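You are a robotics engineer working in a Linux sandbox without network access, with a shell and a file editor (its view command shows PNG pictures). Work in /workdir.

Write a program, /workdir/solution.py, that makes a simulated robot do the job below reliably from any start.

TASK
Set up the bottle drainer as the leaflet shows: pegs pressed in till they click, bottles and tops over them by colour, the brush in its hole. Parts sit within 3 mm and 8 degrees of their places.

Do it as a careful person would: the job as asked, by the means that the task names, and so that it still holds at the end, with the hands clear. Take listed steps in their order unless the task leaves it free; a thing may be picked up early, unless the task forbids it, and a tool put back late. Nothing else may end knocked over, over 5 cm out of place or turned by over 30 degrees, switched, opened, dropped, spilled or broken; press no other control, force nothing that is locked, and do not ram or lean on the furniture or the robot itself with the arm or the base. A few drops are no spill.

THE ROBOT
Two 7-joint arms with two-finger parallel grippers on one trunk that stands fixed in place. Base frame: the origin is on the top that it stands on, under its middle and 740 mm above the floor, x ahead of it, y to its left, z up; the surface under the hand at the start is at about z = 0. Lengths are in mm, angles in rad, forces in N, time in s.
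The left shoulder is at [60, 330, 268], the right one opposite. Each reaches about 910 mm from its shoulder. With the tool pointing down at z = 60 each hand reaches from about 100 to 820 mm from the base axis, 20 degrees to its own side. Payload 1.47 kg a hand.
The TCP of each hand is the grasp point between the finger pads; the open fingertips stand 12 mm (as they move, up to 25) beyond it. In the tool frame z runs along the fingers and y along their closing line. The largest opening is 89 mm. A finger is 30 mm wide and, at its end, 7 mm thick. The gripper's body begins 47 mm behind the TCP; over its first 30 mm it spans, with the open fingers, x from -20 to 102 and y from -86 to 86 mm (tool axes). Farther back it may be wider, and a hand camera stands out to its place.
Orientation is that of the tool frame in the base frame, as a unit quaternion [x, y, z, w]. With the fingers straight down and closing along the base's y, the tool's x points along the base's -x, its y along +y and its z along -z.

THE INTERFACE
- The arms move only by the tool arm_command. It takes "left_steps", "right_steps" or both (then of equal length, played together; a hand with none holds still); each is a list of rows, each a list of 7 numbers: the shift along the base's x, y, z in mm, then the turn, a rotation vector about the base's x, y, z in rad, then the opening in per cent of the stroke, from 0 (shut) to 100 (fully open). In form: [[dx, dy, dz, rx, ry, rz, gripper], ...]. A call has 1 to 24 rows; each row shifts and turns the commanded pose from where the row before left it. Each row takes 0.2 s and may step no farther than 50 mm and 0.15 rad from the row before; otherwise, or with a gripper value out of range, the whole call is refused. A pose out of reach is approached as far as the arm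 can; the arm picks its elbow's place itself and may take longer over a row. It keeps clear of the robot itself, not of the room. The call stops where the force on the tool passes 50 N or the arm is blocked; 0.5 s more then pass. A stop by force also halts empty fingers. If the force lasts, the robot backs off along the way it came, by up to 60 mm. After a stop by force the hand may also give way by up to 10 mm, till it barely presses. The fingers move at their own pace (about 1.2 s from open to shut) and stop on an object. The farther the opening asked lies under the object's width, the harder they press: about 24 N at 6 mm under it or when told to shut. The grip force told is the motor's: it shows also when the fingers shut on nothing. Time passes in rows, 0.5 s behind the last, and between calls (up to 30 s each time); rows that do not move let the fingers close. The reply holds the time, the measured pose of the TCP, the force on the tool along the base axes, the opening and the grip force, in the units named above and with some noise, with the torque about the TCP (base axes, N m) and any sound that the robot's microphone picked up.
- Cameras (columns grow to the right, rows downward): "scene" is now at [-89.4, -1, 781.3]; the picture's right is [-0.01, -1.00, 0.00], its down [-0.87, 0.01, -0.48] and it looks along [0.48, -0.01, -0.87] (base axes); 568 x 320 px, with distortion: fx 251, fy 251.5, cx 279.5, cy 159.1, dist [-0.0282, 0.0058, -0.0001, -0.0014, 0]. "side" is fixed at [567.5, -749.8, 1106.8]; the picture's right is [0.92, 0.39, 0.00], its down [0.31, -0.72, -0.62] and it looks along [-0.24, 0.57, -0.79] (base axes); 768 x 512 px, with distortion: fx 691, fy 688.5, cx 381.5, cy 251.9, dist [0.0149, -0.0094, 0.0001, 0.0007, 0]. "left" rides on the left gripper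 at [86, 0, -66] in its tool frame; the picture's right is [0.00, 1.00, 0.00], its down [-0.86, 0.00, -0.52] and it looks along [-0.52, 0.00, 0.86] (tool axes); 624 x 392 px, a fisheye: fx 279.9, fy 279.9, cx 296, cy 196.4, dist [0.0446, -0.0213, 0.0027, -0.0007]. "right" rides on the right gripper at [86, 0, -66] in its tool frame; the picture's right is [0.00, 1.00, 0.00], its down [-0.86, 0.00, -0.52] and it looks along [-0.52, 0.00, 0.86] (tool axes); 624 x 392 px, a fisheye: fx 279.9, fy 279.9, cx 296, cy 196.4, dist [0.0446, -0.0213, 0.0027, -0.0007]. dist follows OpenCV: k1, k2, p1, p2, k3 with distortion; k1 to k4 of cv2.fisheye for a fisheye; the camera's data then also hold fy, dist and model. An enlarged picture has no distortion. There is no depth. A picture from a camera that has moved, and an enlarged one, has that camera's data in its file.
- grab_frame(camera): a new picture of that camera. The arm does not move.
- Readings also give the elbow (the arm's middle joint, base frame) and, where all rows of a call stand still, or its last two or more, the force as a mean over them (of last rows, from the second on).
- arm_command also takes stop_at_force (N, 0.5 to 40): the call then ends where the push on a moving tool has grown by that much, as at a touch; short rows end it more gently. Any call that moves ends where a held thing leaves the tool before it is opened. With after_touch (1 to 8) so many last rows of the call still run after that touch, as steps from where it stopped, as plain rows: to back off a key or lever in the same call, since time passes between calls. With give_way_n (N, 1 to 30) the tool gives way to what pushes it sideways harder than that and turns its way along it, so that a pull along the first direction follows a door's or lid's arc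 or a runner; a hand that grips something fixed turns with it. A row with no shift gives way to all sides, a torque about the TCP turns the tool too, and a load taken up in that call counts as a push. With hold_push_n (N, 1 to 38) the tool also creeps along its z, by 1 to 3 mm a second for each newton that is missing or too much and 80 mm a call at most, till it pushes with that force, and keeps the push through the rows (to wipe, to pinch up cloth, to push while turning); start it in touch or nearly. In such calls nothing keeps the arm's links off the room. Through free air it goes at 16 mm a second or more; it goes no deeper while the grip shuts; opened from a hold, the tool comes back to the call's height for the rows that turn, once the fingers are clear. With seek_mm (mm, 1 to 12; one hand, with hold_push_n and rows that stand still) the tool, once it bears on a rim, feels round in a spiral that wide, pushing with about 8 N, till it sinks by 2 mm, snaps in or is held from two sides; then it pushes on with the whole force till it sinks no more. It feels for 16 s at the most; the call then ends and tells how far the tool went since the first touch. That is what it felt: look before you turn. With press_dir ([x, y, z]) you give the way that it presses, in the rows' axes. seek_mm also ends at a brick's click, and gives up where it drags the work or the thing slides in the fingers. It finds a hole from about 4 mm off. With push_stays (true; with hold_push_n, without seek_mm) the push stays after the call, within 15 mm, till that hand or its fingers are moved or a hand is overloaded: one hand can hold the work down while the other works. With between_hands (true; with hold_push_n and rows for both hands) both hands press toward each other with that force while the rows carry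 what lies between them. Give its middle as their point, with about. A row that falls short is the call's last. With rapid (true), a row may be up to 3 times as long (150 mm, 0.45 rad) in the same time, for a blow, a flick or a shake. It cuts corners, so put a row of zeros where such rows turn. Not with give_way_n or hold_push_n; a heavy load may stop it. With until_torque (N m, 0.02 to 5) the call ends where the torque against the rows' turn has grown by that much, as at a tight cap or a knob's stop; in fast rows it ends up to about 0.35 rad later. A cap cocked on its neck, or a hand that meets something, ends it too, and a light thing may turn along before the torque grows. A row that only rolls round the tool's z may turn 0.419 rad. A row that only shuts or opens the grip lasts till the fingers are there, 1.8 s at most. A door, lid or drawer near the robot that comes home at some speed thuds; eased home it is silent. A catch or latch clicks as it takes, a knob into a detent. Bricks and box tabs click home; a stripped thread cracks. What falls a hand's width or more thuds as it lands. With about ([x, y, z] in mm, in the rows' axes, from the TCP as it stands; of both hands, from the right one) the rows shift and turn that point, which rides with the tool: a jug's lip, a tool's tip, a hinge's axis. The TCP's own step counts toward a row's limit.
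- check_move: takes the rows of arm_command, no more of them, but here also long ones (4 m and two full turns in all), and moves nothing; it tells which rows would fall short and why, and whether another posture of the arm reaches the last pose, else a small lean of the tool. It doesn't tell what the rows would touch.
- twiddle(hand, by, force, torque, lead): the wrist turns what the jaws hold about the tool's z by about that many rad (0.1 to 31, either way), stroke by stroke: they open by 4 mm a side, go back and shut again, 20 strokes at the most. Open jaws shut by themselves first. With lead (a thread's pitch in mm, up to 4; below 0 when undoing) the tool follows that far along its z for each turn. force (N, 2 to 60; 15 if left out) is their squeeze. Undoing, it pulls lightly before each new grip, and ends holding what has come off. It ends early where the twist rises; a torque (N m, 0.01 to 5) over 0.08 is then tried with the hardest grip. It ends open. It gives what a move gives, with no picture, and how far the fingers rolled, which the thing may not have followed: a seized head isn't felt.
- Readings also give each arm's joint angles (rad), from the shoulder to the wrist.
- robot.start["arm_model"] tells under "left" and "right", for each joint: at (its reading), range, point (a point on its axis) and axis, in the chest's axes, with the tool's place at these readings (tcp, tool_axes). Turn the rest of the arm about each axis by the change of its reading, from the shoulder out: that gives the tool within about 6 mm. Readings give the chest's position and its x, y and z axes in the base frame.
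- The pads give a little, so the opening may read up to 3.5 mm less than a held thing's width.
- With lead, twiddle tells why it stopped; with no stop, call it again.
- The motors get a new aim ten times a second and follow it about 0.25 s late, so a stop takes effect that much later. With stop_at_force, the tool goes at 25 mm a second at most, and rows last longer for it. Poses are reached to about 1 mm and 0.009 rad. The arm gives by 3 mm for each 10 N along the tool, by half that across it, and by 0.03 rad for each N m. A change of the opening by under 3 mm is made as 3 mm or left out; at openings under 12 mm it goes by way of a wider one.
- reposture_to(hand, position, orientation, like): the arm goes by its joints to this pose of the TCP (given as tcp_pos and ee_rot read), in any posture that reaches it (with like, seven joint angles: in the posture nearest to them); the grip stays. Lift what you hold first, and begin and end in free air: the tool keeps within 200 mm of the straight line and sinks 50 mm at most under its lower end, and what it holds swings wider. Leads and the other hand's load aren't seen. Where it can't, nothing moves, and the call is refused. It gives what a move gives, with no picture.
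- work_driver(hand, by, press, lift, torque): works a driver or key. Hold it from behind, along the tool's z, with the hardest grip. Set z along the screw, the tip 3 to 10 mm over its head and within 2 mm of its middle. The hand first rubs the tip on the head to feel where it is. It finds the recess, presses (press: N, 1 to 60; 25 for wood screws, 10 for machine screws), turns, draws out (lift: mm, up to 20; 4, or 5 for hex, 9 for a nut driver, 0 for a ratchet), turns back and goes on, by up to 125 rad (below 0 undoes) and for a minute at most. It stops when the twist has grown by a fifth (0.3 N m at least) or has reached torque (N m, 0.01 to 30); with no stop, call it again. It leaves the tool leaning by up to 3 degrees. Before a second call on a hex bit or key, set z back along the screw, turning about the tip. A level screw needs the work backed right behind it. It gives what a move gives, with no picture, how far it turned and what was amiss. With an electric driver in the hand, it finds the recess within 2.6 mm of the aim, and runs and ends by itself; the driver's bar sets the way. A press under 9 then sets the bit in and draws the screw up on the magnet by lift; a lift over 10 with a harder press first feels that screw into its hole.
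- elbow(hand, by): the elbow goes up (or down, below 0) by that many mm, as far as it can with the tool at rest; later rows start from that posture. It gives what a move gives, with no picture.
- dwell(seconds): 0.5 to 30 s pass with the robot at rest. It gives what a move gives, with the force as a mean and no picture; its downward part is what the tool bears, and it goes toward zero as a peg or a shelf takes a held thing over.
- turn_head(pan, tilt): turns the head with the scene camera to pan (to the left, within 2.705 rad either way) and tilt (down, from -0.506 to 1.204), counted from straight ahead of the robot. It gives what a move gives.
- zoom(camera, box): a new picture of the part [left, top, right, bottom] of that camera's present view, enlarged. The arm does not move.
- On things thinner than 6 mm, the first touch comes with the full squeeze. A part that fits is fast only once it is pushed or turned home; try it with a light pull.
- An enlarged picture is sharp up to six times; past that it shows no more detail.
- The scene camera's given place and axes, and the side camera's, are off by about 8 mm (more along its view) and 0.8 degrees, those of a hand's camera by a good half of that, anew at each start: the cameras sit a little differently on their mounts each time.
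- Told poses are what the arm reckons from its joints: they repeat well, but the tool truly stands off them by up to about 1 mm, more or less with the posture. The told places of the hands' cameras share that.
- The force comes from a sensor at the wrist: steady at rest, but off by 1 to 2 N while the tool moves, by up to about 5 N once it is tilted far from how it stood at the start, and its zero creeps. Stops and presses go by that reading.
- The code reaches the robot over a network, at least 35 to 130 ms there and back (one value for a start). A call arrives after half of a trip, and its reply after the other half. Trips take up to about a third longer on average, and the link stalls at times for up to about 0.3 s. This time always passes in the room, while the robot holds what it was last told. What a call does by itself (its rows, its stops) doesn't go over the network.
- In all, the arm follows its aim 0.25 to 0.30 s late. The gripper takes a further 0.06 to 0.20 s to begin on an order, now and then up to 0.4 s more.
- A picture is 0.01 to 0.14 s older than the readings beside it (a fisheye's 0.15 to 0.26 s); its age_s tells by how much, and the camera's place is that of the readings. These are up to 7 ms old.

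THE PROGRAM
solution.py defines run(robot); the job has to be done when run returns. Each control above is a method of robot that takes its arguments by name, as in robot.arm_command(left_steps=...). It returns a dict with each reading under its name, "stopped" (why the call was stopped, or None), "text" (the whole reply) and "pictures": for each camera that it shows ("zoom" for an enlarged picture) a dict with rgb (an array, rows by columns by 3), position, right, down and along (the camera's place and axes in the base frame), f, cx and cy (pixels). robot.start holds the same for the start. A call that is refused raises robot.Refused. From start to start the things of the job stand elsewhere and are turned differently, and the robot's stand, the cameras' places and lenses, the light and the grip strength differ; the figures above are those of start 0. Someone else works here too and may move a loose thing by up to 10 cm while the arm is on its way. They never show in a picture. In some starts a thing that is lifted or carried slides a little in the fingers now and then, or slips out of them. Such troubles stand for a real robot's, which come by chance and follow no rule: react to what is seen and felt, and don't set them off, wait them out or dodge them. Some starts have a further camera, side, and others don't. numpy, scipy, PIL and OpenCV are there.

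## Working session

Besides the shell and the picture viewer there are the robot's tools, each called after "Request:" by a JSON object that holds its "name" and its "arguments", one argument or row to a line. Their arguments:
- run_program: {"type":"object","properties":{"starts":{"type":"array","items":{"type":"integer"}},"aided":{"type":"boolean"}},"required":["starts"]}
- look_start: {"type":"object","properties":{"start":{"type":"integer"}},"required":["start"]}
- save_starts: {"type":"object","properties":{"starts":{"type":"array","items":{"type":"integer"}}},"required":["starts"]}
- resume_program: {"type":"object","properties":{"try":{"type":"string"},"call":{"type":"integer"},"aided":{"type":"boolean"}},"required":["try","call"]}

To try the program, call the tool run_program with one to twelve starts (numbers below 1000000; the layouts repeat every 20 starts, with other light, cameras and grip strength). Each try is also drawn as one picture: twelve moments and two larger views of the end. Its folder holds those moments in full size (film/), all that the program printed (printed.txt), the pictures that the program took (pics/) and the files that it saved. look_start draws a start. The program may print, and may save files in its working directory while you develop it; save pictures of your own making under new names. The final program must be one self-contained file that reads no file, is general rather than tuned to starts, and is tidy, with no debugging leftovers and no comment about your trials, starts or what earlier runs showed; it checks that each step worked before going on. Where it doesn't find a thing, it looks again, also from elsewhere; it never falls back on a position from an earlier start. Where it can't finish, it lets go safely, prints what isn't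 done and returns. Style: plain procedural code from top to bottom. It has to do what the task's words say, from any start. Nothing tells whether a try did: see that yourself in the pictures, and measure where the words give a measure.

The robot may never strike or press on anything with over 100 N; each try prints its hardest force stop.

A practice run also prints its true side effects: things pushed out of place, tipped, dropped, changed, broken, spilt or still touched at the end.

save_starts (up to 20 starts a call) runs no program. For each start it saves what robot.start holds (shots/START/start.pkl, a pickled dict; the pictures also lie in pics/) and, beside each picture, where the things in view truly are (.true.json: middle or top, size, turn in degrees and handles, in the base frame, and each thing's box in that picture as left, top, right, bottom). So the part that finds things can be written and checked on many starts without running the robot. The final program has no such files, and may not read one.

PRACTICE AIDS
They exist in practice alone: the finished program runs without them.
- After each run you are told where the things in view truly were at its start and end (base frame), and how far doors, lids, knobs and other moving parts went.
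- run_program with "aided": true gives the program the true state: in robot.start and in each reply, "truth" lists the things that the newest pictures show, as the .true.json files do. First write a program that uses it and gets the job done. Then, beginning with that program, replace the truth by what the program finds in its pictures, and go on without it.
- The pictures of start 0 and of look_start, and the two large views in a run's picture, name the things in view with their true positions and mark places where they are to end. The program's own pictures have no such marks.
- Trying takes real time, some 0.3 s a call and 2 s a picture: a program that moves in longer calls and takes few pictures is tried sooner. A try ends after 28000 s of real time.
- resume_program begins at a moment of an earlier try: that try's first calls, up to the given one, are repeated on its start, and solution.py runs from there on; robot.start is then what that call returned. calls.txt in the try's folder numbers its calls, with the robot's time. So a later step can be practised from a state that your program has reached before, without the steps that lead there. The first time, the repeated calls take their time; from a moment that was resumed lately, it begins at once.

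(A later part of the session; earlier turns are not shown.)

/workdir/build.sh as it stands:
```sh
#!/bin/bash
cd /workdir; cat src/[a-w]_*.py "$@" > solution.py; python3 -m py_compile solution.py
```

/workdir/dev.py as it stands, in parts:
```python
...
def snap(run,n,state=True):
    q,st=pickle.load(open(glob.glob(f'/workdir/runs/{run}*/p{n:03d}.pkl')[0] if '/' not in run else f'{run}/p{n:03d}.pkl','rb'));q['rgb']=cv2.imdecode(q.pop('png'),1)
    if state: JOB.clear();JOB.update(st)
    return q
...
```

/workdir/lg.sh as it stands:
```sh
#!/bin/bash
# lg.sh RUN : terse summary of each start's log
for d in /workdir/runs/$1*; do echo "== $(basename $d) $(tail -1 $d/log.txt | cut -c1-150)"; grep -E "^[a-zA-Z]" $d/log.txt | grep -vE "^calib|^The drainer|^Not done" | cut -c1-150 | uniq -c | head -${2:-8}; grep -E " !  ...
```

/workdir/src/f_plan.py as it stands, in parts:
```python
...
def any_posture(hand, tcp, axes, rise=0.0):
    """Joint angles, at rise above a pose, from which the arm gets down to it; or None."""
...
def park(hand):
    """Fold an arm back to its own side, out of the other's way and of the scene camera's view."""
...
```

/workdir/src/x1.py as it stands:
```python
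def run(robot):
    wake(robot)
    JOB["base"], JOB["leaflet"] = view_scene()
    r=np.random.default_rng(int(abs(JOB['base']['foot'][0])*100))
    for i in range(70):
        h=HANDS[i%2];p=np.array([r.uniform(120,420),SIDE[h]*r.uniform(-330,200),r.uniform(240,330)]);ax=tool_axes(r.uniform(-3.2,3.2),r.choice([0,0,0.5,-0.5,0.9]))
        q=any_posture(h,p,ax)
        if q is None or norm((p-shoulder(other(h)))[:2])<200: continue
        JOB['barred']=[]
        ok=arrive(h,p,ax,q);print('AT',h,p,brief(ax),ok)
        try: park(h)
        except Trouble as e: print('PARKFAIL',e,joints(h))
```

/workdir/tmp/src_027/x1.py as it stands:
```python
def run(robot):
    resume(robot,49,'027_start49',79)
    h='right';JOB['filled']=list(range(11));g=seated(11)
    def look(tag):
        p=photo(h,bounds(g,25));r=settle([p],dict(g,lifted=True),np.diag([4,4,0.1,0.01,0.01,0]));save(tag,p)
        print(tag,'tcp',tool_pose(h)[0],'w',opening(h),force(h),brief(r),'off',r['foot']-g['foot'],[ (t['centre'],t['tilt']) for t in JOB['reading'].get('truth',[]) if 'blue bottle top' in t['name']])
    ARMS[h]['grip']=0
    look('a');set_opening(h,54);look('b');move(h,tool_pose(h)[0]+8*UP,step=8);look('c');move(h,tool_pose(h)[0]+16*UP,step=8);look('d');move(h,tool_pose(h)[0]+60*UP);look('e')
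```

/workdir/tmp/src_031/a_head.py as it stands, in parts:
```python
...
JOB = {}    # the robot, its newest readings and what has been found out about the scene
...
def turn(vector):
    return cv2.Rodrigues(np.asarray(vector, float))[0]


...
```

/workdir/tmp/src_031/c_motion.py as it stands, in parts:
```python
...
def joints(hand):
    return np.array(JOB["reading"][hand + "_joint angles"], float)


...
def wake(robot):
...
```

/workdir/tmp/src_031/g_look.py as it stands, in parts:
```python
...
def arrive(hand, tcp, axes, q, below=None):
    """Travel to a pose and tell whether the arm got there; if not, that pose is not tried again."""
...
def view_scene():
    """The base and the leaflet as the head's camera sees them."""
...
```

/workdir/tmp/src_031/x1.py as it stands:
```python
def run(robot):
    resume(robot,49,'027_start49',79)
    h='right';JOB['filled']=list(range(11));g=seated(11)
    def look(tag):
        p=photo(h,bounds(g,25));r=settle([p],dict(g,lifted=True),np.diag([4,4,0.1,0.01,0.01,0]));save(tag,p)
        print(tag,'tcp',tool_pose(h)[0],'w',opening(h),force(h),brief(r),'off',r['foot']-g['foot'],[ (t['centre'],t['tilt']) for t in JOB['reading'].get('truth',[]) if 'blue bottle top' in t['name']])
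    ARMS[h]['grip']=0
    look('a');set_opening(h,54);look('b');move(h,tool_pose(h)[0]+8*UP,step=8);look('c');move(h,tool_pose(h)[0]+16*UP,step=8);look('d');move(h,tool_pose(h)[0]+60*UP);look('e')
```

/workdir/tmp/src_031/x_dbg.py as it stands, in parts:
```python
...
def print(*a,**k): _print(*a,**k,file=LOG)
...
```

Request:
{"name": "run_program", "arguments": {
  "starts": [6,7],
  "aided": true
}}

```text
start 6: the program ran to its end; ended at 705 s after 284 calls; force stops 0; side effects: none; picture: runs/035_start6/film.png
truly, at the start (base frame, mm): drainer base middle [280.0, -67.0, 14.0], turned 6.0 degrees; pink baby bottle middle [356.0, -347.0, 57.0], turned -89.0 degrees; pink bottle top middle [443.0, -258.0, 30.0], turned -89.0 degrees; green baby bottle middle [444.0, -346.0, 57.0], turned -89.0 degrees; green bottle top middle [267.0, -260.0, 30.0], turned -89.0 degrees; blue baby bottle middle [177.0, -359.0, 53.0], turned 113.0 degrees; blue bottle top middle [355.0, -259.0, 30.0], turned -89.0 degrees; teat brush middle [444.0, 285.0, 79.0], turned -88.0 degrees; long peg middle [356.0, 336.0, 54.0], turned -88.0 degrees; long peg middle [359.0, 281.0, 54.0], turned -88.0 degrees; long peg middle [361.0, 226.0, 54.0], turned -88.0 degrees; short peg middle [328.0, 319.0, 11.0], turned -72.0 degrees; short peg middle [289.0, 267.0, 11.0], turned 45.0 degrees; short peg middle [271.0, 223.0, 24.0], turned -88.0 degrees; drainer leaflet middle [615.0, -15.0, 133.0], turned -90.0 degrees; cream tray middle [356.0, -303.0, 6.0], turned -89.0 degrees
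truly, at the end (base frame, mm): drainer base middle [280.0, -67.0, 14.0], turned 6.0 degrees; pink baby bottle middle [356.0, -347.0, 57.0], turned -89.0 degrees; pink bottle top middle [443.0, -258.0, 30.0], turned -89.0 degrees; green baby bottle middle [444.0, -346.0, 57.0], turned -89.0 degrees; green bottle top middle [267.0, -260.0, 30.0], turned -89.0 degrees; blue baby bottle middle [177.0, -359.0, 53.0], turned 113.0 degrees; blue bottle top middle [355.0, -259.0, 30.0], turned -89.0 degrees; teat brush middle [444.0, 285.0, 79.0], turned -88.0 degrees; long peg middle [356.0, 336.0, 54.0], turned -88.0 degrees; long peg middle [359.0, 281.0, 54.0], turned -88.0 degrees; long peg middle [361.0, 226.0, 54.0], turned -88.0 degrees; short peg middle [328.0, 319.0, 11.0], turned -72.0 degrees; short peg middle [289.0, 267.0, 11.0], turned 45.0 degrees; short peg middle [271.0, 223.0, 24.0], turned -88.0 degrees; yellow tea towel middle [288.0, -587.0, 28.0], its own corners [[285.0, -630.0, 1.0], [256.0, -708.0, 1.0], [338.0, -592.0, 1.0], [334.0, -452.0, 1.0]], 19% lying open; orange t-shirt middle [158.0, 714.0, 32.0], its own corners (two of the hem, then the upper outer ends) [[71.0, 706.0, 2.0], [144.0, 719.0, 1.0], [204.0, 616.0, 1.0], [100.0, 790.0, 1.0]], the middle of its top edge [246.0, 691.0, 2.0], 21% lying open

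start 7: the program ran to its end; ended at 650 s after 277 calls; force stops 0; side effects: none; picture: runs/035_start7/film.png
truly, at the start (base frame, mm): drainer base middle [331.0, 120.0, 14.0], turned -17.0 degrees; pink baby bottle middle [351.0, -245.0, 57.0], turned -91.0 degrees; pink bottle top middle [441.0, -159.0, 30.0], turned -91.0 degrees; green baby bottle middle [439.0, -247.0, 57.0], turned -91.0 degrees; green bottle top middle [245.0, -176.0, 30.0], turned -119.0 degrees; blue baby bottle middle [157.0, -194.0, 53.0], turned -172.0 degrees; blue bottle top middle [353.0, -157.0, 30.0], turned -91.0 degrees; teat brush middle [438.0, 376.0, 79.0], turned -92.0 degrees; long peg middle [354.0, 433.0, 54.0], turned -92.0 degrees; long peg middle [353.0, 378.0, 54.0], turned -92.0 degrees; long peg middle [351.0, 323.0, 54.0], turned -92.0 degrees; short peg middle [225.0, 405.0, 11.0], turned 28.0 degrees; short peg middle [225.0, 349.0, 11.0], turned 52.0 degrees; short peg middle [261.0, 326.0, 24.0], turned -92.0 degrees; grey tray middle [343.0, 379.0, 13.0], turned -92.0 degrees; cream tray middle [352.0, -201.0, 6.0], turned -91.0 degrees
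truly, at the end (base frame, mm): drainer base middle [331.0, 120.0, 14.0], turned -17.0 degrees; pink baby bottle middle [351.0, -245.0, 57.0], turned -91.0 degrees; pink bottle top middle [441.0, -159.0, 30.0], turned -91.0 degrees; green baby bottle middle [439.0, -247.0, 57.0], turned -91.0 degrees; green bottle top middle [245.0, -176.0, 30.0], turned -119.0 degrees; blue baby bottle middle [157.0, -194.0, 53.0], turned -172.0 degrees; blue bottle top middle [353.0, -157.0, 30.0], turned -91.0 degrees; teat brush middle [438.0, 376.0, 79.0], turned -92.0 degrees; long peg middle [354.0, 433.0, 54.0], turned -92.0 degrees; long peg middle [353.0, 378.0, 54.0], turned -92.0 degrees; long peg middle [351.0, 323.0, 54.0], turned -92.0 degrees; short peg middle [225.0, 405.0, 11.0], turned 28.0 degrees; short peg middle [225.0, 349.0, 11.0], turned 52.0 degrees; short peg middle [261.0, 326.0, 24.0], turned -92.0 degrees; glass brush middle [350.0, -685.0, 99.0], turned -90.0 degrees; steel beaker middle [265.0, -685.0, 57.0], turned -90.0 degrees
```

```bash
cd /workdir; for d in runs/035_*; do echo $d AT $(grep -c ^AT $d/log.txt) false $(grep -c '^AT.*False' $d/log.txt) refused $(grep -c REFUSED $d/log.txt) fail $(grep -c PARKFAIL $d/log.txt); grep -E -B1 -A3 "REFUSED" $d/log.txt | grep -v "REFUSED\|verdict" | cut -c1-150 | head -40; grep " ! " $d/log.txt | cut -c1-200; done
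```

```text
runs/035_start6 AT 55 false 0 refused 0 fail 0
runs/035_start7 AT 55 false 0 refused 0 fail 0
```

```bash
cd /workdir && cat > tmp/t3.py <<'E'
from dev import *
import glob
n=len(glob.glob('runs/032_start106/p*.pkl'));L=[]
for i in range(n-9,n+1):
    p=snap('runs/032_start106',i);L.append((p['camera'],p['tool'][0].round(1).tolist(),Rotation.from_matrix(p['tool'][1]).as_rotvec().round(4).tolist()));print(L[-1])
open('src/x1.py','w').write('L='+repr(L)+'''
def run(robot):
    wake(robot)
    JOB["base"], JOB["leaflet"] = view_scene()
    for first in (0,2,4,6):
      for h,p,v in L[first:]:
        p,ax=np.array(p),turn(v);p[2]=max(p[2],250);JOB['barred']=[];q=any_posture(h,p,ax)
        if q is not None: print('AT',h,p,arrive(h,p,ax,q),joints(h))
      try: park(h)
      except Trouble as e: print('PARKFAIL',e,joints(h))
''')
E
./py tmp/t3.py; ./build.sh src/x_dbg.py src/x1.py
```

```text
('left', [511.3, 266.1, 206.5], [-1.9103, 2.4934, -0.0063])
('left', [444.8, 284.5, 206.1], [-1.9063, 2.4891, 0.0038])
('left', [397.1, -52.8, 262.5], [2.9014, -1.2021, 0.0012])
('left', [397.1, -52.8, 262.5], [2.9014, -1.202, 0.0013])
('left', [396.5, -52.8, 264.2], [2.8937, -1.1978, 0.0257])
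('left', [396.5, -52.8, 264.2], [2.8937, -1.1978, 0.0257])
('left', [400.2, -133.7, 320.1], [2.8327, -1.3466, -0.0064])
('left', [287.0, -143.3, 319.9], [-1.5803, 2.7143, -0.0098])
('left', [334.0, -140.8, 320.1], [2.8341, -1.3548, 0.001])
('left', [221.0, -150.7, 320.4], [1.5829, -2.7112, -0.0004])
```

Request:
{"name": "run_program", "arguments": {
  "starts": [106],
  "aided": true
}}

```text
start 106: the program ran to its end; ended at 162 s after 76 calls; force stops 0; side effects: none; picture: runs/036_start106/film.png
truly, at the start (base frame, mm): drainer base middle [280.0, -67.0, 14.0], turned 6.0 degrees; pink baby bottle middle [356.0, -347.0, 57.0], turned -89.0 degrees; pink bottle top middle [443.0, -258.0, 30.0], turned -89.0 degrees; green baby bottle middle [444.0, -346.0, 57.0], turned -89.0 degrees; green bottle top middle [267.0, -260.0, 30.0], turned -89.0 degrees; blue baby bottle middle [177.0, -359.0, 53.0], turned 113.0 degrees; blue bottle top middle [355.0, -259.0, 30.0], turned -89.0 degrees; teat brush middle [444.0, 285.0, 79.0], turned -88.0 degrees; long peg middle [356.0, 336.0, 54.0], turned -88.0 degrees; long peg middle [359.0, 281.0, 54.0], turned -88.0 degrees; long peg middle [361.0, 226.0, 54.0], turned -88.0 degrees; short peg middle [328.0, 319.0, 11.0], turned -72.0 degrees; short peg middle [289.0, 267.0, 11.0], turned 45.0 degrees; short peg middle [271.0, 223.0, 24.0], turned -88.0 degrees; cream tray middle [356.0, -303.0, 6.0], turned -89.0 degrees; drainer leaflet middle [615.0, -15.0, 133.0], turned -90.0 degrees
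truly, at the end (base frame, mm): drainer base middle [280.0, -67.0, 14.0], turned 6.0 degrees; pink baby bottle middle [356.0, -347.0, 57.0], turned -89.0 degrees; pink bottle top middle [443.0, -258.0, 30.0], turned -89.0 degrees; green baby bottle middle [444.0, -346.0, 57.0], turned -89.0 degrees; green bottle top middle [267.0, -260.0, 30.0], turned -89.0 degrees; blue baby bottle middle [177.0, -359.0, 53.0], turned 113.0 degrees; blue bottle top middle [355.0, -259.0, 30.0], turned -89.0 degrees; teat brush middle [444.0, 285.0, 79.0], turned -88.0 degrees; long peg middle [356.0, 336.0, 54.0], turned -88.0 degrees; long peg middle [359.0, 281.0, 54.0], turned -88.0 degrees; long peg middle [361.0, 226.0, 54.0], turned -88.0 degrees; short peg middle [328.0, 319.0, 11.0], turned -72.0 degrees; short peg middle [289.0, 267.0, 11.0], turned 45.0 degrees; short peg middle [271.0, 223.0, 24.0], turned -88.0 degrees; yellow tea towel middle [288.0, -587.0, 28.0], its own corners [[285.0, -630.0, 1.0], [256.0, -708.0, 1.0], [338.0, -592.0, 1.0], [334.0, -452.0, 1.0]], 19% lying open; orange t-shirt middle [158.0, 714.0, 32.0], its own corners (two of the hem, then the upper outer ends) [[71.0, 706.0, 2.0], [144.0, 719.0, 1.0], [204.0, 616.0, 1.0], [100.0, 790.0, 1.0]], the middle of its top edge [246.0, 691.0, 2.0], 21% lying open
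```

```bash
cd /workdir && grep -E -B1 -A1 "REFUSED|PARKFAIL|reposture" runs/036_start106/log.txt | grep -v verdict | cut -c1-170 | tail -30
```

```text
    4 #3 reposture (left,[150. 540. 380.],yaw-109/t0,[-0.1 -1.  -0.5  2.2 -0.4  1.9 -2.4]) -> None
    8 #6 reposture (right,[ 150. -540.  380.],yaw109/t0,[-0.1 -1.  -0.5  2.2 -0.4  1.9 -2.4]) -> None
    8 #8   TEXT grab_frame taken
--
AT left [ 221.  -150.7  320.4] True [ 0.7  0.1  0.6  1.7 -0.1  1.4 -0.8]
   60 #31 reposture (left,[150. 540. 380.],yaw-109/t0,[-0.1 -1.  -0.5  2.2 -0.4  1.9 -2.4]) -> None
AT left [397.1 -52.8 262.5] True [ 0.3  0.1  0.6  1.8 -0.1  1.2  0.1]
--
AT left [ 221.  -150.7  320.4] True [ 0.4  0.1  0.9  1.7 -0.1  1.4 -0.7]
  103 #50 reposture (left,[150. 540. 380.],yaw-109/t0,[-0.1 -1.  -0.5  2.2 -0.4  1.9 -2.4]) -> None
AT left [396.5 -52.8 264.2] True [ 0.3  0.1  0.6  1.8 -0.1  1.2  0.1]
--
AT left [ 221.  -150.7  320.4] True [ 0.4  0.1  0.9  1.7 -0.1  1.4 -0.7]
  137 #65 reposture (left,[150. 540. 380.],yaw-109/t0,[-0.1 -1.  -0.5  2.2 -0.4  1.9 -2.4]) -> None
AT left [ 400.2 -133.7  320.1] True [ 0.5  0.4  0.5  1.3 -0.2  1.5  0.2]
--
AT left [ 221.  -150.7  320.4] True [ 0.5  0.1  0.8  1.7 -0.1  1.4 -0.8]
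  162 #76 reposture (left,[150. 540. 380.],yaw-109/t0,[-0.1 -1.  -0.5  2.2 -0.4  1.9 -2.4]) -> None
```

```bash
cd /workdir && ./build.sh src/x_dbg.py
```

```text
(no output)
```

Request:
{"name": "run_program", "arguments": {
  "starts": [112,113,114,115,116,117,118,119,120,127,129,130],
  "aided": false
}}

```text
start 112: the program ran to its end; ended at 1390 s after 927 calls; force stops 0; side effects: none; picture: runs/037_start112/film.png
truly, at the start (base frame, mm): drainer base middle [302.0, 8.0, 14.0], turned 158.0 degrees; pink baby bottle middle [345.0, -357.0, 57.0], turned -90.0 degrees; pink bottle top middle [433.0, -269.0, 30.0], turned -90.0 degrees; green baby bottle middle [433.0, -357.0, 57.0], turned -90.0 degrees; green bottle top middle [269.0, -244.0, 30.0], turned -175.0 degrees; blue baby bottle middle [181.0, -386.0, 53.0], turned -122.0 degrees; blue bottle top middle [345.0, -269.0, 30.0], turned -90.0 degrees; teat brush middle [441.0, 300.0, 79.0], turned -85.0 degrees; long peg middle [351.0, 347.0, 54.0], turned -85.0 degrees; long peg middle [356.0, 292.0, 54.0], turned -85.0 degrees; long peg middle [361.0, 238.0, 54.0], turned -85.0 degrees; short peg middle [256.0, 306.0, 11.0], turned -18.0 degrees; short peg middle [303.0, 268.0, 11.0], turned -56.0 degrees; short peg middle [271.0, 230.0, 24.0], turned -85.0 degrees; drainer leaflet middle [615.0, -15.0, 133.0], turned -90.0 degrees; cream tray middle [345.0, -313.0, 6.0], turned -90.0 degrees
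truly, at the end (base frame, mm): drainer base middle [301.0, 10.0, 14.0], turned 158.0 degrees; pink baby bottle middle [388.0, -65.0, 80.0], turned -89.0 degrees; pink bottle top middle [417.0, 7.0, 53.0], turned 15.0 degrees; green baby bottle middle [316.0, -36.0, 80.0], turned -104.0 degrees; green bottle top middle [343.0, 36.0, 53.0], turned -99.0 degrees; blue baby bottle middle [242.0, -6.0, 80.0], turned -123.0 degrees; blue bottle top middle [269.0, 66.0, 53.0], turned -44.0 degrees; teat brush middle [190.0, 55.0, 82.0], turned -41.0 degrees; long peg middle [316.0, -35.0, 63.0], turned -41.0 degrees; long peg middle [241.0, -5.0, 63.0], turned -84.0 degrees; long peg middle [390.0, -65.0, 63.0], turned -86.0 degrees; short peg middle [269.0, 65.0, 34.0], turned 14.0 degrees; short peg middle [344.0, 36.0, 33.0], turned 45.0 degrees; short peg middle [418.0, 6.0, 33.0], turned -99.0 degrees; yellow tea towel middle [288.0, -587.0, 28.0], its own corners [[285.0, -630.0, 1.0], [256.0, -708.0, 1.0], [338.0, -592.0, 1.0], [334.0, -452.0, 1.0]], 19% lying open; orange t-shirt middle [158.0, 714.0, 32.0], its own corners (two of the hem, then the upper outer ends) [[71.0, 706.0, 2.0], [144.0, 719.0, 1.0], [204.0, 616.0, 1.0], [100.0, 790.0, 1.0]], the middle of its top edge [246.0, 691.0, 2.0], 21% lying open

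start 113: the program ran to its end; ended at 1419 s after 974 calls; force stops 0; side effects: none; picture: runs/037_start113/film.png
truly, at the start (base frame, mm): drainer base middle [315.0, -228.0, 14.0], turned -23.0 degrees; pink baby bottle middle [340.0, -554.0, 57.0], turned -90.0 degrees; pink bottle top middle [428.0, -466.0, 30.0], turned -90.0 degrees; green baby bottle middle [428.0, -554.0, 57.0], turned -90.0 degrees; green bottle top middle [227.0, -462.0, 30.0], turned -172.0 degrees; blue baby bottle middle [53.0, -523.0, 53.0], turned 32.0 degrees; blue bottle top middle [340.0, -466.0, 30.0], turned -90.0 degrees; teat brush middle [435.0, 80.0, 79.0], turned -90.0 degrees; long peg middle [350.0, 135.0, 54.0], turned -90.0 degrees; long peg middle [350.0, 80.0, 54.0], turned -90.0 degrees; long peg middle [350.0, 25.0, 54.0], turned -90.0 degrees; short peg middle [235.0, 160.0, 11.0], turned -18.0 degrees; short peg middle [220.0, 78.0, 11.0], turned -131.0 degrees; short peg middle [260.0, 25.0, 24.0], turned -90.0 degrees; cream tray middle [340.0, -510.0, 6.0], turned -90.0 degrees; drainer leaflet middle [611.0, -152.0, 133.0], turned -90.0 degrees
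truly, at the end (base frame, mm): drainer base middle [312.0, -228.0, 14.0], turned -23.0 degrees; pink baby bottle middle [226.0, -153.0, 80.0], turned -90.0 degrees; pink bottle top middle [195.0, -222.0, 53.0], turned 15.0 degrees; green baby bottle middle [299.0, -184.0, 80.0], turned -90.0 degrees; green bottle top middle [268.0, -254.0, 53.0], turned 158.0 degrees; blue baby bottle middle [372.0, -216.0, 80.0], turned -119.0 degrees; blue bottle top middle [342.0, -286.0, 53.0], turned -135.0 degrees; teat brush middle [423.0, -277.0, 82.0], turned -90.0 degrees; long peg middle [299.0, -184.0, 63.0], turned -45.0 degrees; long peg middle [372.0, -215.0, 63.0], turned -90.0 degrees; long peg middle [225.0, -152.0, 63.0], turned -90.0 degrees; short peg middle [342.0, -285.0, 33.0], turned -15.0 degrees; short peg middle [269.0, -253.0, 33.0], turned -91.0 degrees; short peg middle [195.0, -222.0, 33.0], turned -105.0 degrees; orange t-shirt middle [159.0, 514.0, 32.0], its own corners (two of the hem, then the upper outer ends) [[71.0, 506.0, 2.0], [144.0, 519.0, 1.0], [204.0, 416.0, 1.0], [100.0, 590.0, 1.0]], the middle of its top edge [246.0, 491.0, 2.0], 21% lying open; cream tray middle [340.0, -510.0, 6.0], turned -90.0 degrees

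start 114: the program ran to its end; ended at 1475 s after 966 calls; force stops 0; side effects: none; picture: runs/037_start114/film.png
truly, at the start (base frame, mm): drainer base middle [328.0, 88.0, 14.0], turned -25.0 degrees; pink baby bottle middle [334.0, -251.0, 57.0], turned -92.0 degrees; pink bottle top middle [426.0, -167.0, 30.0], turned -92.0 degrees; green baby bottle middle [422.0, -255.0, 57.0], turned -92.0 degrees; green bottle top middle [250.0, -160.0, 30.0], turned -92.0 degrees; blue baby bottle middle [125.0, -226.0, 53.0], turned -40.0 degrees; blue bottle top middle [338.0, -163.0, 30.0], turned -92.0 degrees; teat brush middle [435.0, 380.0, 79.0], turned -90.0 degrees; long peg middle [350.0, 435.0, 54.0], turned -90.0 degrees; long peg middle [350.0, 380.0, 54.0], turned -90.0 degrees; long peg middle [350.0, 325.0, 54.0], turned -90.0 degrees; short peg middle [283.0, 443.0, 11.0], turned -37.0 degrees; short peg middle [223.0, 370.0, 11.0], turned -34.0 degrees; short peg middle [260.0, 325.0, 24.0], turned -90.0 degrees; drainer leaflet middle [615.0, 85.0, 133.0], turned -90.0 degrees; grey tray middle [340.0, 380.0, 13.0], turned -90.0 degrees
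truly, at the end (base frame, mm): drainer base middle [324.0, 91.0, 14.0], turned -26.0 degrees; pink baby bottle middle [238.0, 171.0, 80.0], turned -93.0 degrees; pink bottle top middle [207.0, 103.0, 53.0], turned -18.0 degrees; green baby bottle middle [311.0, 136.0, 80.0], turned 179.0 degrees; green bottle top middle [279.0, 67.0, 53.0], turned 163.0 degrees; blue baby bottle middle [386.0, 102.0, 80.0], turned -145.0 degrees; blue bottle top middle [351.0, 33.0, 53.0], turned -2.0 degrees; teat brush middle [432.0, 40.0, 82.0], turned -150.0 degrees; long peg middle [312.0, 137.0, 63.0], turned -165.0 degrees; long peg middle [384.0, 102.0, 63.0], turned -90.0 degrees; long peg middle [240.0, 171.0, 63.0], turned -90.0 degrees; short peg middle [279.0, 68.0, 33.0], turned -90.0 degrees; short peg middle [352.0, 34.0, 33.0], turned -120.0 degrees; short peg middle [207.0, 103.0, 34.0], turned -135.0 degrees; glass brush middle [350.0, -685.0, 99.0], turned -90.0 degrees; steel beaker middle [265.0, -685.0, 57.0], turned -90.0 degrees

start 115: the program ran to its end; ended at 1241 s after 868 calls; force stops 1, the hardest at 50 N; side effects: none; picture: runs/037_start115/film.png
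truly, at the start (base frame, mm): drainer base middle [298.0, 134.0, 14.0], turned 35.0 degrees; pink baby bottle middle [357.0, -201.0, 57.0], turned -91.0 degrees; pink bottle top middle [446.0, -115.0, 30.0], turned -91.0 degrees; green baby bottle middle [445.0, -203.0, 57.0], turned -91.0 degrees; green bottle top middle [64.0, -129.0, 26.0], turned -55.0 degrees; blue baby bottle middle [277.0, -184.0, 57.0], turned -81.0 degrees; blue bottle top middle [358.0, -113.0, 30.0], turned -91.0 degrees; teat brush middle [443.0, 442.0, 79.0], turned -85.0 degrees; long peg middle [353.0, 489.0, 54.0], turned -85.0 degrees; long peg middle [358.0, 435.0, 54.0], turned -85.0 degrees; long peg middle [363.0, 380.0, 54.0], turned -85.0 degrees; short peg middle [298.0, 516.0, 11.0], turned 7.0 degrees; short peg middle [291.0, 442.0, 11.0], turned -102.0 degrees; short peg middle [274.0, 372.0, 24.0], turned -85.0 degrees; orange t-shirt middle [159.0, 864.0, 32.0], its own corners (two of the hem, then the upper outer ends) [[71.0, 856.0, 2.0], [144.0, 869.0, 1.0], [204.0, 766.0, 1.0], [100.0, 940.0, 1.0]], the middle of its top edge [246.0, 841.0, 2.0], 21% lying open; drainer leaflet middle [615.0, 135.0, 133.0], turned -90.0 degrees
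truly, at the end (base frame, mm): drainer base middle [296.0, 137.0, 14.0], turned 34.0 degrees; pink baby bottle middle [184.0, 105.0, 80.0], turned -91.0 degrees; pink bottle top middle [228.0, 42.0, 53.0], turned -46.0 degrees; green baby bottle middle [250.0, 149.0, 80.0], turned -121.0 degrees; green bottle top middle [294.0, 87.0, 53.0], turned -116.0 degrees; blue baby bottle middle [317.0, 195.0, 80.0], turned 9.0 degrees; blue bottle top middle [360.0, 130.0, 53.0], turned 28.0 degrees; teat brush middle [395.0, 204.0, 82.0], turned -88.0 degrees; long peg middle [251.0, 150.0, 63.0], turned -84.0 degrees; long peg middle [317.0, 195.0, 63.0], turned -86.0 degrees; long peg middle [184.0, 105.0, 64.0], turned -85.0 degrees; short peg middle [359.0, 131.0, 33.0], turned -91.0 degrees; short peg middle [293.0, 87.0, 33.0], turned 1.0 degrees; short peg middle [227.0, 42.0, 34.0], turned 169.0 degrees; glass brush middle [350.0, -635.0, 99.0], turned -90.0 degrees; steel beaker middle [265.0, -635.0, 57.0], turned -90.0 degrees

start 116: the program ran to its end; ended at 1270 s after 870 calls; force stops 0; side effects: none; picture: runs/037_start116/film.png
truly, at the start (base frame, mm): drainer base middle [294.0, 60.0, 14.0], turned -3.0 degrees; pink baby bottle middle [342.0, -275.0, 57.0], turned -92.0 degrees; pink bottle top middle [433.0, -190.0, 30.0], turned -92.0 degrees; green baby bottle middle [430.0, -278.0, 57.0], turned -92.0 degrees; green bottle top middle [124.0, -172.0, 26.0], turned -69.0 degrees; blue baby bottle middle [177.0, -257.0, 53.0], turned -7.0 degrees; blue bottle top middle [345.0, -187.0, 30.0], turned -92.0 degrees; teat brush middle [444.0, 387.0, 79.0], turned -88.0 degrees; long peg middle [357.0, 438.0,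 54.0], turned -88.0 degrees; long peg middle [359.0, 384.0, 54.0], turned -88.0 degrees; long peg middle [361.0, 329.0, 54.0], turned -88.0 degrees; short peg middle [316.0, 455.0, 11.0], turned 178.0 degrees; short peg middle [322.0, 344.0, 11.0], turned -132.0 degrees; short peg middle [271.0, 325.0, 24.0], turned -88.0 degrees; grey tray middle [349.0, 383.0, 13.0], turned -88.0 degrees; drainer leaflet middle [613.0, 126.0, 133.0], turned -91.0 degrees
truly, at the end (base frame, mm): drainer base middle [292.0, 63.0, 14.0], turned -3.0 degrees; pink baby bottle middle [183.0, 106.0, 80.0], turned -93.0 degrees; pink bottle top middle [179.0, 30.0, 53.0], turned 43.0 degrees; green baby bottle middle [264.0, 100.0, 80.0], turned -168.0 degrees; green bottle top middle [260.0, 24.0, 53.0], turned 152.0 degrees; blue baby bottle middle [344.0, 96.0, 80.0], turned -6.0 degrees; blue bottle top middle [340.0, 20.0, 53.0], turned -167.0 degrees; teat brush middle [411.0, 56.0, 82.0], turned -88.0 degrees; long peg middle [264.0, 101.0, 63.0], turned 167.0 degrees; long peg middle [344.0, 96.0, 63.0], turned -88.0 degrees; long peg middle [184.0, 106.0, 63.0], turned -89.0 degrees; short peg middle [259.0, 25.0, 33.0], turned -15.0 degrees; short peg middle [339.0, 20.0, 33.0], turned -122.0 degrees; short peg middle [180.0, 30.0, 33.0], turned -132.0 degrees; glass brush middle [350.0, -685.0, 99.0], turned -90.0 degrees; steel beaker middle [265.0, -685.0, 57.0], turned -90.0 degrees

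start 117: the program ran to its end; ended at 1699 s after 1090 calls; force stops 0; side effects: none; picture: runs/037_start117/film.png
truly, at the start (base frame, mm): drainer base middle [293.0, 80.0, 14.0], turned -125.0 degrees; pink baby bottle middle [356.0, -252.0, 57.0], turned -91.0 degrees; pink bottle top middle [445.0, -166.0, 30.0], turned -91.0 degrees; green baby bottle middle [444.0, -254.0, 57.0], turned -91.0 degrees; green bottle top middle [250.0, -154.0, 30.0], turned 82.0 degrees; blue baby bottle middle [163.0, -209.0, 53.0], turned 80.0 degrees; blue bottle top middle [357.0, -164.0, 30.0], turned -91.0 degrees; teat brush middle [433.0, 389.0, 79.0], turned -87.0 degrees; long peg middle [345.0, 439.0, 54.0], turned -87.0 degrees; long peg middle [349.0, 384.0, 54.0], turned -87.0 degrees; long peg middle [352.0, 329.0, 54.0], turned -87.0 degrees; short peg middle [223.0, 429.0, 11.0], turned -58.0 degrees; short peg middle [278.0, 382.0, 11.0], turned -79.0 degrees; short peg middle [262.0, 324.0, 24.0], turned -87.0 degrees; drainer leaflet middle [615.0, 85.0, 133.0], turned -90.0 degrees; grey tray middle [339.0, 383.0, 13.0], turned -87.0 degrees
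truly, at the end (base frame, mm): drainer base middle [288.0, 82.0, 14.0], turned -124.0 degrees; pink baby bottle middle [380.0, 153.0, 80.0], turned -90.0 degrees; pink bottle top middle [317.0, 196.0, 53.0], turned -121.0 degrees; green baby bottle middle [334.0, 87.0, 80.0], turned -136.0 degrees; green bottle top middle [272.0, 129.0, 53.0], turned 80.0 degrees; blue baby bottle middle [289.0, 20.0, 80.0], turned 81.0 degrees; blue bottle top middle [227.0, 63.0, 53.0], turned -16.0 degrees; teat brush middle [220.0, -17.0, 82.0], turned 107.0 degrees; long peg middle [335.0, 86.0, 63.0], turned -86.0 degrees; long peg middle [289.0, 20.0, 63.0], turned -131.0 degrees; long peg middle [380.0, 152.0, 64.0], turned -86.0 degrees; short peg middle [272.0, 129.0, 33.0], turned 59.0 degrees; short peg middle [227.0, 63.0, 33.0], turned -151.0 degrees; short peg middle [317.0, 195.0, 34.0], turned -73.0 degrees; glass brush middle [350.0, -685.0, 99.0], turned -90.0 degrees; steel beaker middle [265.0, -685.0, 57.0], turned -90.0 degrees

start 118: the program ran to its end; ended at 1245 s after 857 calls; force stops 0; side effects: none; picture: runs/037_start118/film.png
truly, at the start (base frame, mm): drainer base middle [309.0, 87.0, 14.0], turned 108.0 degrees; pink baby bottle middle [340.0, -254.0, 57.0], turned -90.0 degrees; pink bottle top middle [428.0, -166.0, 30.0], turned -90.0 degrees; green baby bottle middle [428.0, -254.0, 57.0], turned -90.0 degrees; green bottle top middle [167.0, -189.0, 26.0], turned 170.0 degrees; blue baby bottle middle [227.0, -288.0, 57.0], turned 41.0 degrees; blue bottle top middle [340.0, -166.0, 30.0], turned -90.0 degrees; teat brush middle [439.0, 392.0, 79.0], turned -85.0 degrees; long peg middle [349.0, 438.0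, 54.0], turned -85.0 degrees; long peg middle [354.0, 384.0, 54.0], turned -85.0 degrees; long peg middle [359.0, 329.0, 54.0], turned -85.0 degrees; short peg middle [234.0, 390.0, 11.0], turned -151.0 degrees; short peg middle [264.0, 375.0, 24.0], turned -85.0 degrees; short peg middle [270.0, 320.0, 24.0], turned -85.0 degrees; grey tray middle [344.0, 383.0, 13.0], turned -85.0 degrees; cream tray middle [340.0, -210.0, 6.0], turned -90.0 degrees
truly, at the end (base frame, mm): drainer base middle [305.0, 91.0, 14.0], turned 108.0 degrees; pink baby bottle middle [304.0, -25.0, 80.0], turned -90.0 degrees; pink bottle top middle [377.0, -4.0, 53.0], turned 180.0 degrees; green baby bottle middle [280.0, 50.0, 80.0], turned 1.0 degrees; green bottle top middle [353.0, 75.0, 53.0], turned 169.0 degrees; blue baby bottle middle [255.0, 127.0, 80.0], turned 115.0 degrees; blue bottle top middle [328.0, 150.0, 53.0], turned -135.0 degrees; teat brush middle [268.0, 205.0, 82.0], turned -130.0 degrees; long peg middle [280.0, 51.0, 63.0], turned 171.0 degrees; long peg middle [255.0, 127.0, 63.0], turned -175.0 degrees; long peg middle [305.0, -25.0, 63.0], turned -86.0 degrees; short peg middle [327.0, 151.0, 33.0], turned 103.0 degrees; short peg middle [352.0, 74.0, 33.0], turned -81.0 degrees; short peg middle [377.0, -2.0, 34.0], turned -71.0 degrees; glass brush middle [350.0, -685.0, 99.0], turned -90.0 degrees; steel beaker middle [265.0, -685.0, 57.0], turned -90.0 degrees

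start 119: the program ran to its end; ended at 1269 s after 870 calls; force stops 0; side effects: none; picture: runs/037_start119/film.png
truly, at the start (base frame, mm): drainer base middle [249.0, 32.0, 14.0], turned 42.0 degrees; pink baby bottle middle [290.0, -304.0, 57.0], turned -90.0 degrees; pink bottle top middle [378.0, -216.0, 30.0], turned -90.0 degrees; green baby bottle middle [378.0, -304.0, 57.0], turned -90.0 degrees; green bottle top middle [58.0, -226.0, 26.0], turned -87.0 degrees; blue baby bottle middle [206.0, -333.0, 57.0], turned -141.0 degrees; blue bottle top middle [290.0, -216.0, 30.0], turned -90.0 degrees; teat brush middle [385.0, 337.0, 79.0], turned -92.0 degrees; long peg middle [302.0, 396.0, 54.0], turned -92.0 degrees; long peg middle [300.0, 341.0, 54.0], turned -92.0 degrees; long peg middle [297.0, 286.0, 54.0], turned -92.0 degrees; short peg middle [216.0, 380.0, 11.0], turned 168.0 degrees; short peg middle [181.0, 319.0, 11.0], turned -163.0 degrees; short peg middle [207.0, 290.0, 24.0], turned -92.0 degrees; drainer leaflet middle [555.0, 2.0, 133.0], turned -90.0 degrees; cream tray middle [290.0, -260.0, 6.0], turned -90.0 degrees
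truly, at the end (base frame, mm): drainer base middle [247.0, 35.0, 14.0], turned 41.0 degrees; pink baby bottle middle [141.0, -11.0, 80.0], turned -91.0 degrees; pink bottle top middle [192.0, -68.0, 53.0], turned -165.0 degrees; green baby bottle middle [200.0, 41.0, 80.0], turned 62.0 degrees; green bottle top middle [252.0, -15.0, 53.0], turned -177.0 degrees; blue baby bottle middle [261.0, 94.0, 80.0], turned -127.0 degrees; blue bottle top middle [312.0, 38.0, 53.0], turned -120.0 degrees; teat brush middle [337.0, 114.0, 82.0], turned -104.0 degrees; long peg middle [201.0, 42.0, 64.0], turned 132.0 degrees; long peg middle [261.0, 95.0, 63.0], turned -93.0 degrees; long peg middle [141.0, -11.0, 63.0], turned -93.0 degrees; short peg middle [311.0, 37.0, 33.0], turned -175.0 degrees; short peg middle [251.0, -15.0, 33.0], turned 46.0 degrees; short peg middle [191.0, -68.0, 34.0], turned -92.0 degrees; glass brush middle [300.0, -735.0, 99.0], turned -90.0 degrees; yellow tea towel middle [238.0, -537.0, 28.0], its own corners [[235.0, -580.0, 1.0], [206.0, -658.0, 1.0], [288.0, -542.0, 1.0], [284.0, -402.0, 1.0]], 19% lying open

start 120: the program ran to its end; ended at 1525 s after 1029 calls; force stops 1, the hardest at 56 N; side effects: none; picture: runs/037_start120/film.png
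truly, at the start (base frame, mm): drainer base middle [294.0, -50.0, 14.0], turned -176.0 degrees; pink baby bottle middle [347.0, -344.0, 57.0], turned -78.0 degrees; pink bottle top middle [414.0, -239.0, 30.0], turned -78.0 degrees; green baby bottle middle [433.0, -325.0, 57.0], turned -78.0 degrees; green bottle top middle [214.0, -265.0, 30.0], turned -129.0 degrees; blue baby bottle middle [241.0, -365.0, 57.0], turned 169.0 degrees; blue bottle top middle [328.0, -258.0, 30.0], turned -78.0 degrees; teat brush middle [446.0, 292.0, 79.0], turned -87.0 degrees; long peg middle [358.0, 343.0, 54.0], turned -87.0 degrees; long peg middle [361.0, 288.0, 54.0], turned -87.0 degrees; long peg middle [363.0, 233.0, 54.0], turned -87.0 degrees; short peg middle [253.0, 364.0, 11.0], turned -19.0 degrees; short peg middle [225.0, 310.0, 11.0], turned 104.0 degrees; short peg middle [273.0, 229.0, 24.0], turned -87.0 degrees; cream tray middle [338.0, -301.0, 6.0], turned -78.0 degrees; grey tray middle [351.0, 288.0, 13.0], turned -87.0 degrees
truly, at the end (base frame, mm): drainer base middle [294.0, -50.0, 14.0], turned -176.0 degrees; pink baby bottle middle [404.0, -79.0, 80.0], turned -80.0 degrees; pink bottle top middle [401.0, -3.0, 53.0], turned -78.0 degrees; green baby bottle middle [326.0, -85.0, 80.0], turned -93.0 degrees; green bottle top middle [322.0, -8.0, 53.0], turned -99.0 degrees; blue baby bottle middle [246.0, -89.0, 80.0], turned 169.0 degrees; blue bottle top middle [242.0, -12.0, 53.0], turned -33.0 degrees; teat brush middle [173.0, -57.0, 82.0], turned -43.0 degrees; long peg middle [326.0, -84.0, 63.0], turned -28.0 degrees; long peg middle [246.0, -89.0, 63.0], turned -86.0 degrees; long peg middle [406.0, -79.0, 63.0], turned -88.0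 degrees; short peg middle [241.0, -13.0, 34.0], turned 15.0 degrees; short peg middle [321.0, -8.0, 33.0], turned 75.0 degrees; short peg middle [401.0, -3.0, 34.0], turned -100.0 degrees; yellow tea towel middle [288.0, -587.0, 28.0], its own corners [[285.0, -630.0, 1.0], [256.0, -708.0, 1.0], [338.0, -592.0, 1.0], [334.0, -452.0, 1.0]], 19% lying open; orange t-shirt middle [158.0, 714.0, 32.0], its own corners (two of the hem, then the upper outer ends) [[71.0, 706.0, 2.0], [144.0, 719.0, 1.0], [204.0, 616.0, 1.0], [100.0, 790.0, 1.0]], the middle of its top edge [246.0, 691.0, 2.0], 21% lying open

start 127: the program ran to its end; ended at 1539 s after 1022 calls; force stops 0; side effects: none; picture: runs/037_start127/film.png
truly, at the start (base frame, mm): drainer base middle [331.0, 120.0, 14.0], turned -17.0 degrees; pink baby bottle middle [351.0, -245.0, 57.0], turned -91.0 degrees; pink bottle top middle [441.0, -159.0, 30.0], turned -91.0 degrees; green baby bottle middle [439.0, -247.0, 57.0], turned -91.0 degrees; green bottle top middle [245.0, -176.0, 30.0], turned -119.0 degrees; blue baby bottle middle [157.0, -194.0, 53.0], turned -172.0 degrees; blue bottle top middle [353.0, -157.0, 30.0], turned -91.0 degrees; teat brush middle [438.0, 376.0, 79.0], turned -92.0 degrees; long peg middle [354.0, 433.0, 54.0], turned -92.0 degrees; long peg middle [353.0, 378.0, 54.0], turned -92.0 degrees; long peg middle [351.0, 323.0, 54.0], turned -92.0 degrees; short peg middle [225.0, 405.0, 11.0], turned 28.0 degrees; short peg middle [225.0, 349.0, 11.0], turned 52.0 degrees; short peg middle [261.0, 326.0, 24.0], turned -92.0 degrees; grey tray middle [343.0, 379.0, 13.0], turned -92.0 degrees; drainer leaflet middle [615.0, 85.0, 133.0],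 turned -90.0 degrees
truly, at the end (base frame, mm): drainer base middle [327.0, 123.0, 14.0], turned -17.0 degrees; pink baby bottle middle [232.0, 190.0, 80.0], turned -91.0 degrees; pink bottle top middle [210.0, 118.0, 53.0], turned -91.0 degrees; green baby bottle middle [309.0, 165.0, 80.0], turned 179.0 degrees; green bottle top middle [287.0, 93.0, 53.0], turned 136.0 degrees; blue baby bottle middle [385.0, 142.0, 80.0], turned -53.0 degrees; blue bottle top middle [363.0, 69.0, 53.0], turned 149.0 degrees; teat brush middle [441.0, 88.0, 82.0], turned -92.0 degrees; long peg middle [309.0, 167.0, 63.0], turned -167.0 degrees; long peg middle [385.0, 143.0, 63.0], turned -93.0 degrees; long peg middle [233.0, 191.0, 63.0], turned -92.0 degrees; short peg middle [286.0, 94.0, 34.0], turned -135.0 degrees; short peg middle [363.0, 70.0, 33.0], turned -137.0 degrees; short peg middle [210.0, 118.0, 33.0], turned -122.0 degrees; glass brush middle [350.0, -685.0, 99.0], turned -90.0 degrees; steel beaker middle [265.0, -685.0, 57.0], turned -90.0 degrees

start 129: the program ran to its end; ended at 1217 s after 866 calls; force stops 0; side effects: none; picture: runs/037_start129/film.png
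truly, at the start (base frame, mm): drainer base middle [262.0, 77.0, 14.0], turned 15.0 degrees; pink baby bottle middle [303.0, -286.0, 57.0], turned -87.0 degrees; pink bottle top middle [387.0, -195.0, 30.0], turned -87.0 degrees; green baby bottle middle [391.0, -283.0, 57.0], turned -87.0 degrees; green bottle top middle [116.0, -246.0, 26.0], turned 12.0 degrees; blue baby bottle middle [195.0, -315.0, 57.0], turned -111.0 degrees; blue bottle top middle [299.0, -199.0, 30.0], turned -87.0 degrees; teat brush middle [389.0, 352.0, 79.0], turned -82.0 degrees; long peg middle [297.0, 395.0, 54.0], turned -82.0 degrees; long peg middle [305.0, 340.0, 54.0], turned -82.0 degrees; long peg middle [312.0, 286.0, 54.0], turned -82.0 degrees; short peg middle [186.0, 412.0, 11.0], turned -171.0 degrees; short peg middle [238.0, 354.0, 11.0], turned -135.0 degrees; short peg middle [223.0, 274.0, 24.0], turned -82.0 degrees; drainer leaflet middle [560.0, 24.0, 133.0], turned -90.0 degrees; grey tray middle [295.0, 339.0, 13.0], turned -82.0 degrees
truly, at the end (base frame, mm): drainer base middle [260.0, 79.0, 14.0], turned 14.0 degrees; pink baby bottle middle [143.0, 87.0, 80.0], turned -89.0 degrees; pink bottle top middle [163.0, 14.0, 53.0], turned -43.0 degrees; green baby bottle middle [222.0, 107.0, 80.0], turned -147.0 degrees; green bottle top middle [241.0, 33.0, 53.0], turned -93.0 degrees; blue baby bottle middle [300.0, 126.0, 80.0], turned -111.0 degrees; blue bottle top middle [318.0, 52.0, 53.0], turned -147.0 degrees; teat brush middle [376.0, 107.0, 82.0], turned -82.0 degrees; long peg middle [222.0, 107.0, 63.0], turned 176.0 degrees; long peg middle [299.0, 126.0, 63.0], turned -82.0 degrees; long peg middle [144.0, 88.0, 63.0], turned -84.0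 degrees; short peg middle [318.0, 53.0, 33.0], turned -91.0 degrees; short peg middle [240.0, 33.0, 33.0], turned -91.0 degrees; short peg middle [163.0, 14.0, 34.0], turned -87.0 degrees; glass brush middle [300.0, -735.0, 99.0], turned -90.0 degrees; yellow tea towel middle [238.0, -537.0, 28.0], its own corners [[235.0, -580.0, 1.0], [206.0, -658.0, 1.0], [288.0, -542.0, 1.0], [284.0, -403.0, 1.0]], 19% lying open

start 130: the program ran to its end; ended at 1351 s after 904 calls; force stops 0; side effects: none; picture: runs/037_start130/film.png
truly, at the start (base frame, mm): drainer base middle [300.0, 149.0, 14.0], turned -33.0 degrees; pink baby bottle middle [353.0, -195.0, 57.0], turned -90.0 degrees; pink bottle top middle [440.0, -106.0, 30.0], turned -90.0 degrees; green baby bottle middle [441.0, -194.0, 57.0], turned -90.0 degrees; green bottle top middle [136.0, -173.0, 26.0], turned 120.0 degrees; blue baby bottle middle [235.0, -214.0, 57.0], turned -95.0 degrees; blue bottle top middle [352.0, -107.0, 30.0], turned -90.0 degrees; teat brush middle [449.0, 448.0, 79.0], turned -87.0 degrees; long peg middle [362.0, 499.0, 54.0], turned -87.0 degrees; long peg middle [364.0, 444.0, 54.0], turned -87.0 degrees; long peg middle [367.0, 389.0, 54.0], turned -87.0 degrees; short peg middle [244.0, 520.0, 11.0], turned -22.0 degrees; short peg middle [256.0, 415.0, 11.0], turned -45.0 degrees; short peg middle [277.0, 384.0, 24.0], turned -87.0 degrees; drainer leaflet middle [615.0, 135.0, 133.0], turned -90.0 degrees; cream tray middle [352.0, -151.0, 6.0], turned -90.0 degrees
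truly, at the end (base frame, mm): drainer base middle [296.0, 153.0, 14.0], turned -33.0 degrees; pink baby bottle middle [223.0, 242.0, 80.0], turned -90.0 degrees; pink bottle top middle [182.0, 178.0, 53.0], turned 0.0 degrees; green baby bottle middle [290.0, 199.0, 80.0], turned -74.0 degrees; green bottle top middle [250.0, 135.0, 53.0], turned -90.0 degrees; blue baby bottle middle [359.0, 155.0, 80.0], turned -95.0 degrees; blue bottle top middle [317.0, 92.0, 53.0], turned -90.0 degrees; teat brush middle [396.0, 88.0, 82.0], turned -132.0 degrees; long peg middle [223.0, 243.0, 64.0], turned -176.0 degrees; long peg middle [358.0, 156.0, 63.0], turned -85.0 degrees; long peg middle [290.0, 199.0, 63.0], turned -88.0 degrees; short peg middle [316.0, 92.0, 33.0], turned -74.0 degrees; short peg middle [249.0, 135.0, 33.0], turned -30.0 degrees; short peg middle [182.0, 178.0, 33.0], turned -163.0 degrees; glass brush middle [350.0, -635.0, 99.0], turned -90.0 degrees; steel beaker middle [265.0, -635.0, 57.0], turned -90.0 degrees
```

```bash
cd /workdir; ./lg.sh 037 8; for d in runs/037_*; do echo "$d clicks $(grep -c CLICK $d/log.txt) press $(grep -c 'press_home' $d/log.txt) push $(grep -c 'push_out' $d/log.txt) refused $(grep -c REFUSED $d/log.txt) forearm $(grep -c FOREARM $d/log.txt)"; done
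```

```text
== 037_start112 The drainer is set up.
      1 short peg in hole 5: the fingers did not shut on the short peg
== 037_start113 The drainer is set up.
== 037_start114 The drainer is set up.
      1 short peg in hole 6: the short peg cannot be carried there
      2 While clearing up: the short peg cannot be carried there
== 037_start115 The drainer is set up.
  690 #487   ! snap stopped in row 1 (left hand): the force on the tool passed its limit at 50 N (the readings [361.5 132.1  76.8] [0.3 1.1 1.7]
== 037_start116 The drainer is set up.
== 037_start117 The drainer is set up.
      4 short peg in hole 4: the fingers met something on their way to the short peg
== 037_start118 The drainer is set up.
== 037_start119 The drainer is set up.
      1 short peg in hole 6: the short peg is not where it was
== 037_start120 The drainer is set up.
  364 #251   ! snap stopped in row 1 (left hand): the force on the tool passed its limit at 56 N (the readings [245.9 -87.6 136.1] [-0.6  0.1  1.1]
== 037_start127 The drainer is set up.
      1 short peg in hole 6: the short peg cannot be carried there
      3 While clearing up: the short peg cannot be carried there
== 037_start129 The drainer is set up.
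== 037_start130 The drainer is set up.
runs/037_start112 clicks 6 press 2 push 0 refused 0 forearm 0
runs/037_start113 clicks 6 press 2 push 0 refused 0 forearm 0
runs/037_start114 clicks 6 press 2 push 0 refused 0 forearm 0
runs/037_start115 clicks 6 press 2 push 0 refused 0 forearm 0
runs/037_start116 clicks 6 press 3 push 0 refused 0 forearm 0
runs/037_start117 clicks 6 press 2 push 2 refused 1 forearm 0
runs/037_start118 clicks 6 press 2 push 0 refused 0 forearm 0
runs/037_start119 clicks 6 press 2 push 0 refused 0 forearm 1
runs/037_start120 clicks 6 press 4 push 1 refused 0 forearm 0
runs/037_start127 clicks 6 press 3 push 0 refused 1 forearm 0
runs/037_start129 clicks 6 press 2 push 0 refused 0 forearm 0
runs/037_start130 clicks 6 press 1 push 0 refused 0 forearm 2
```

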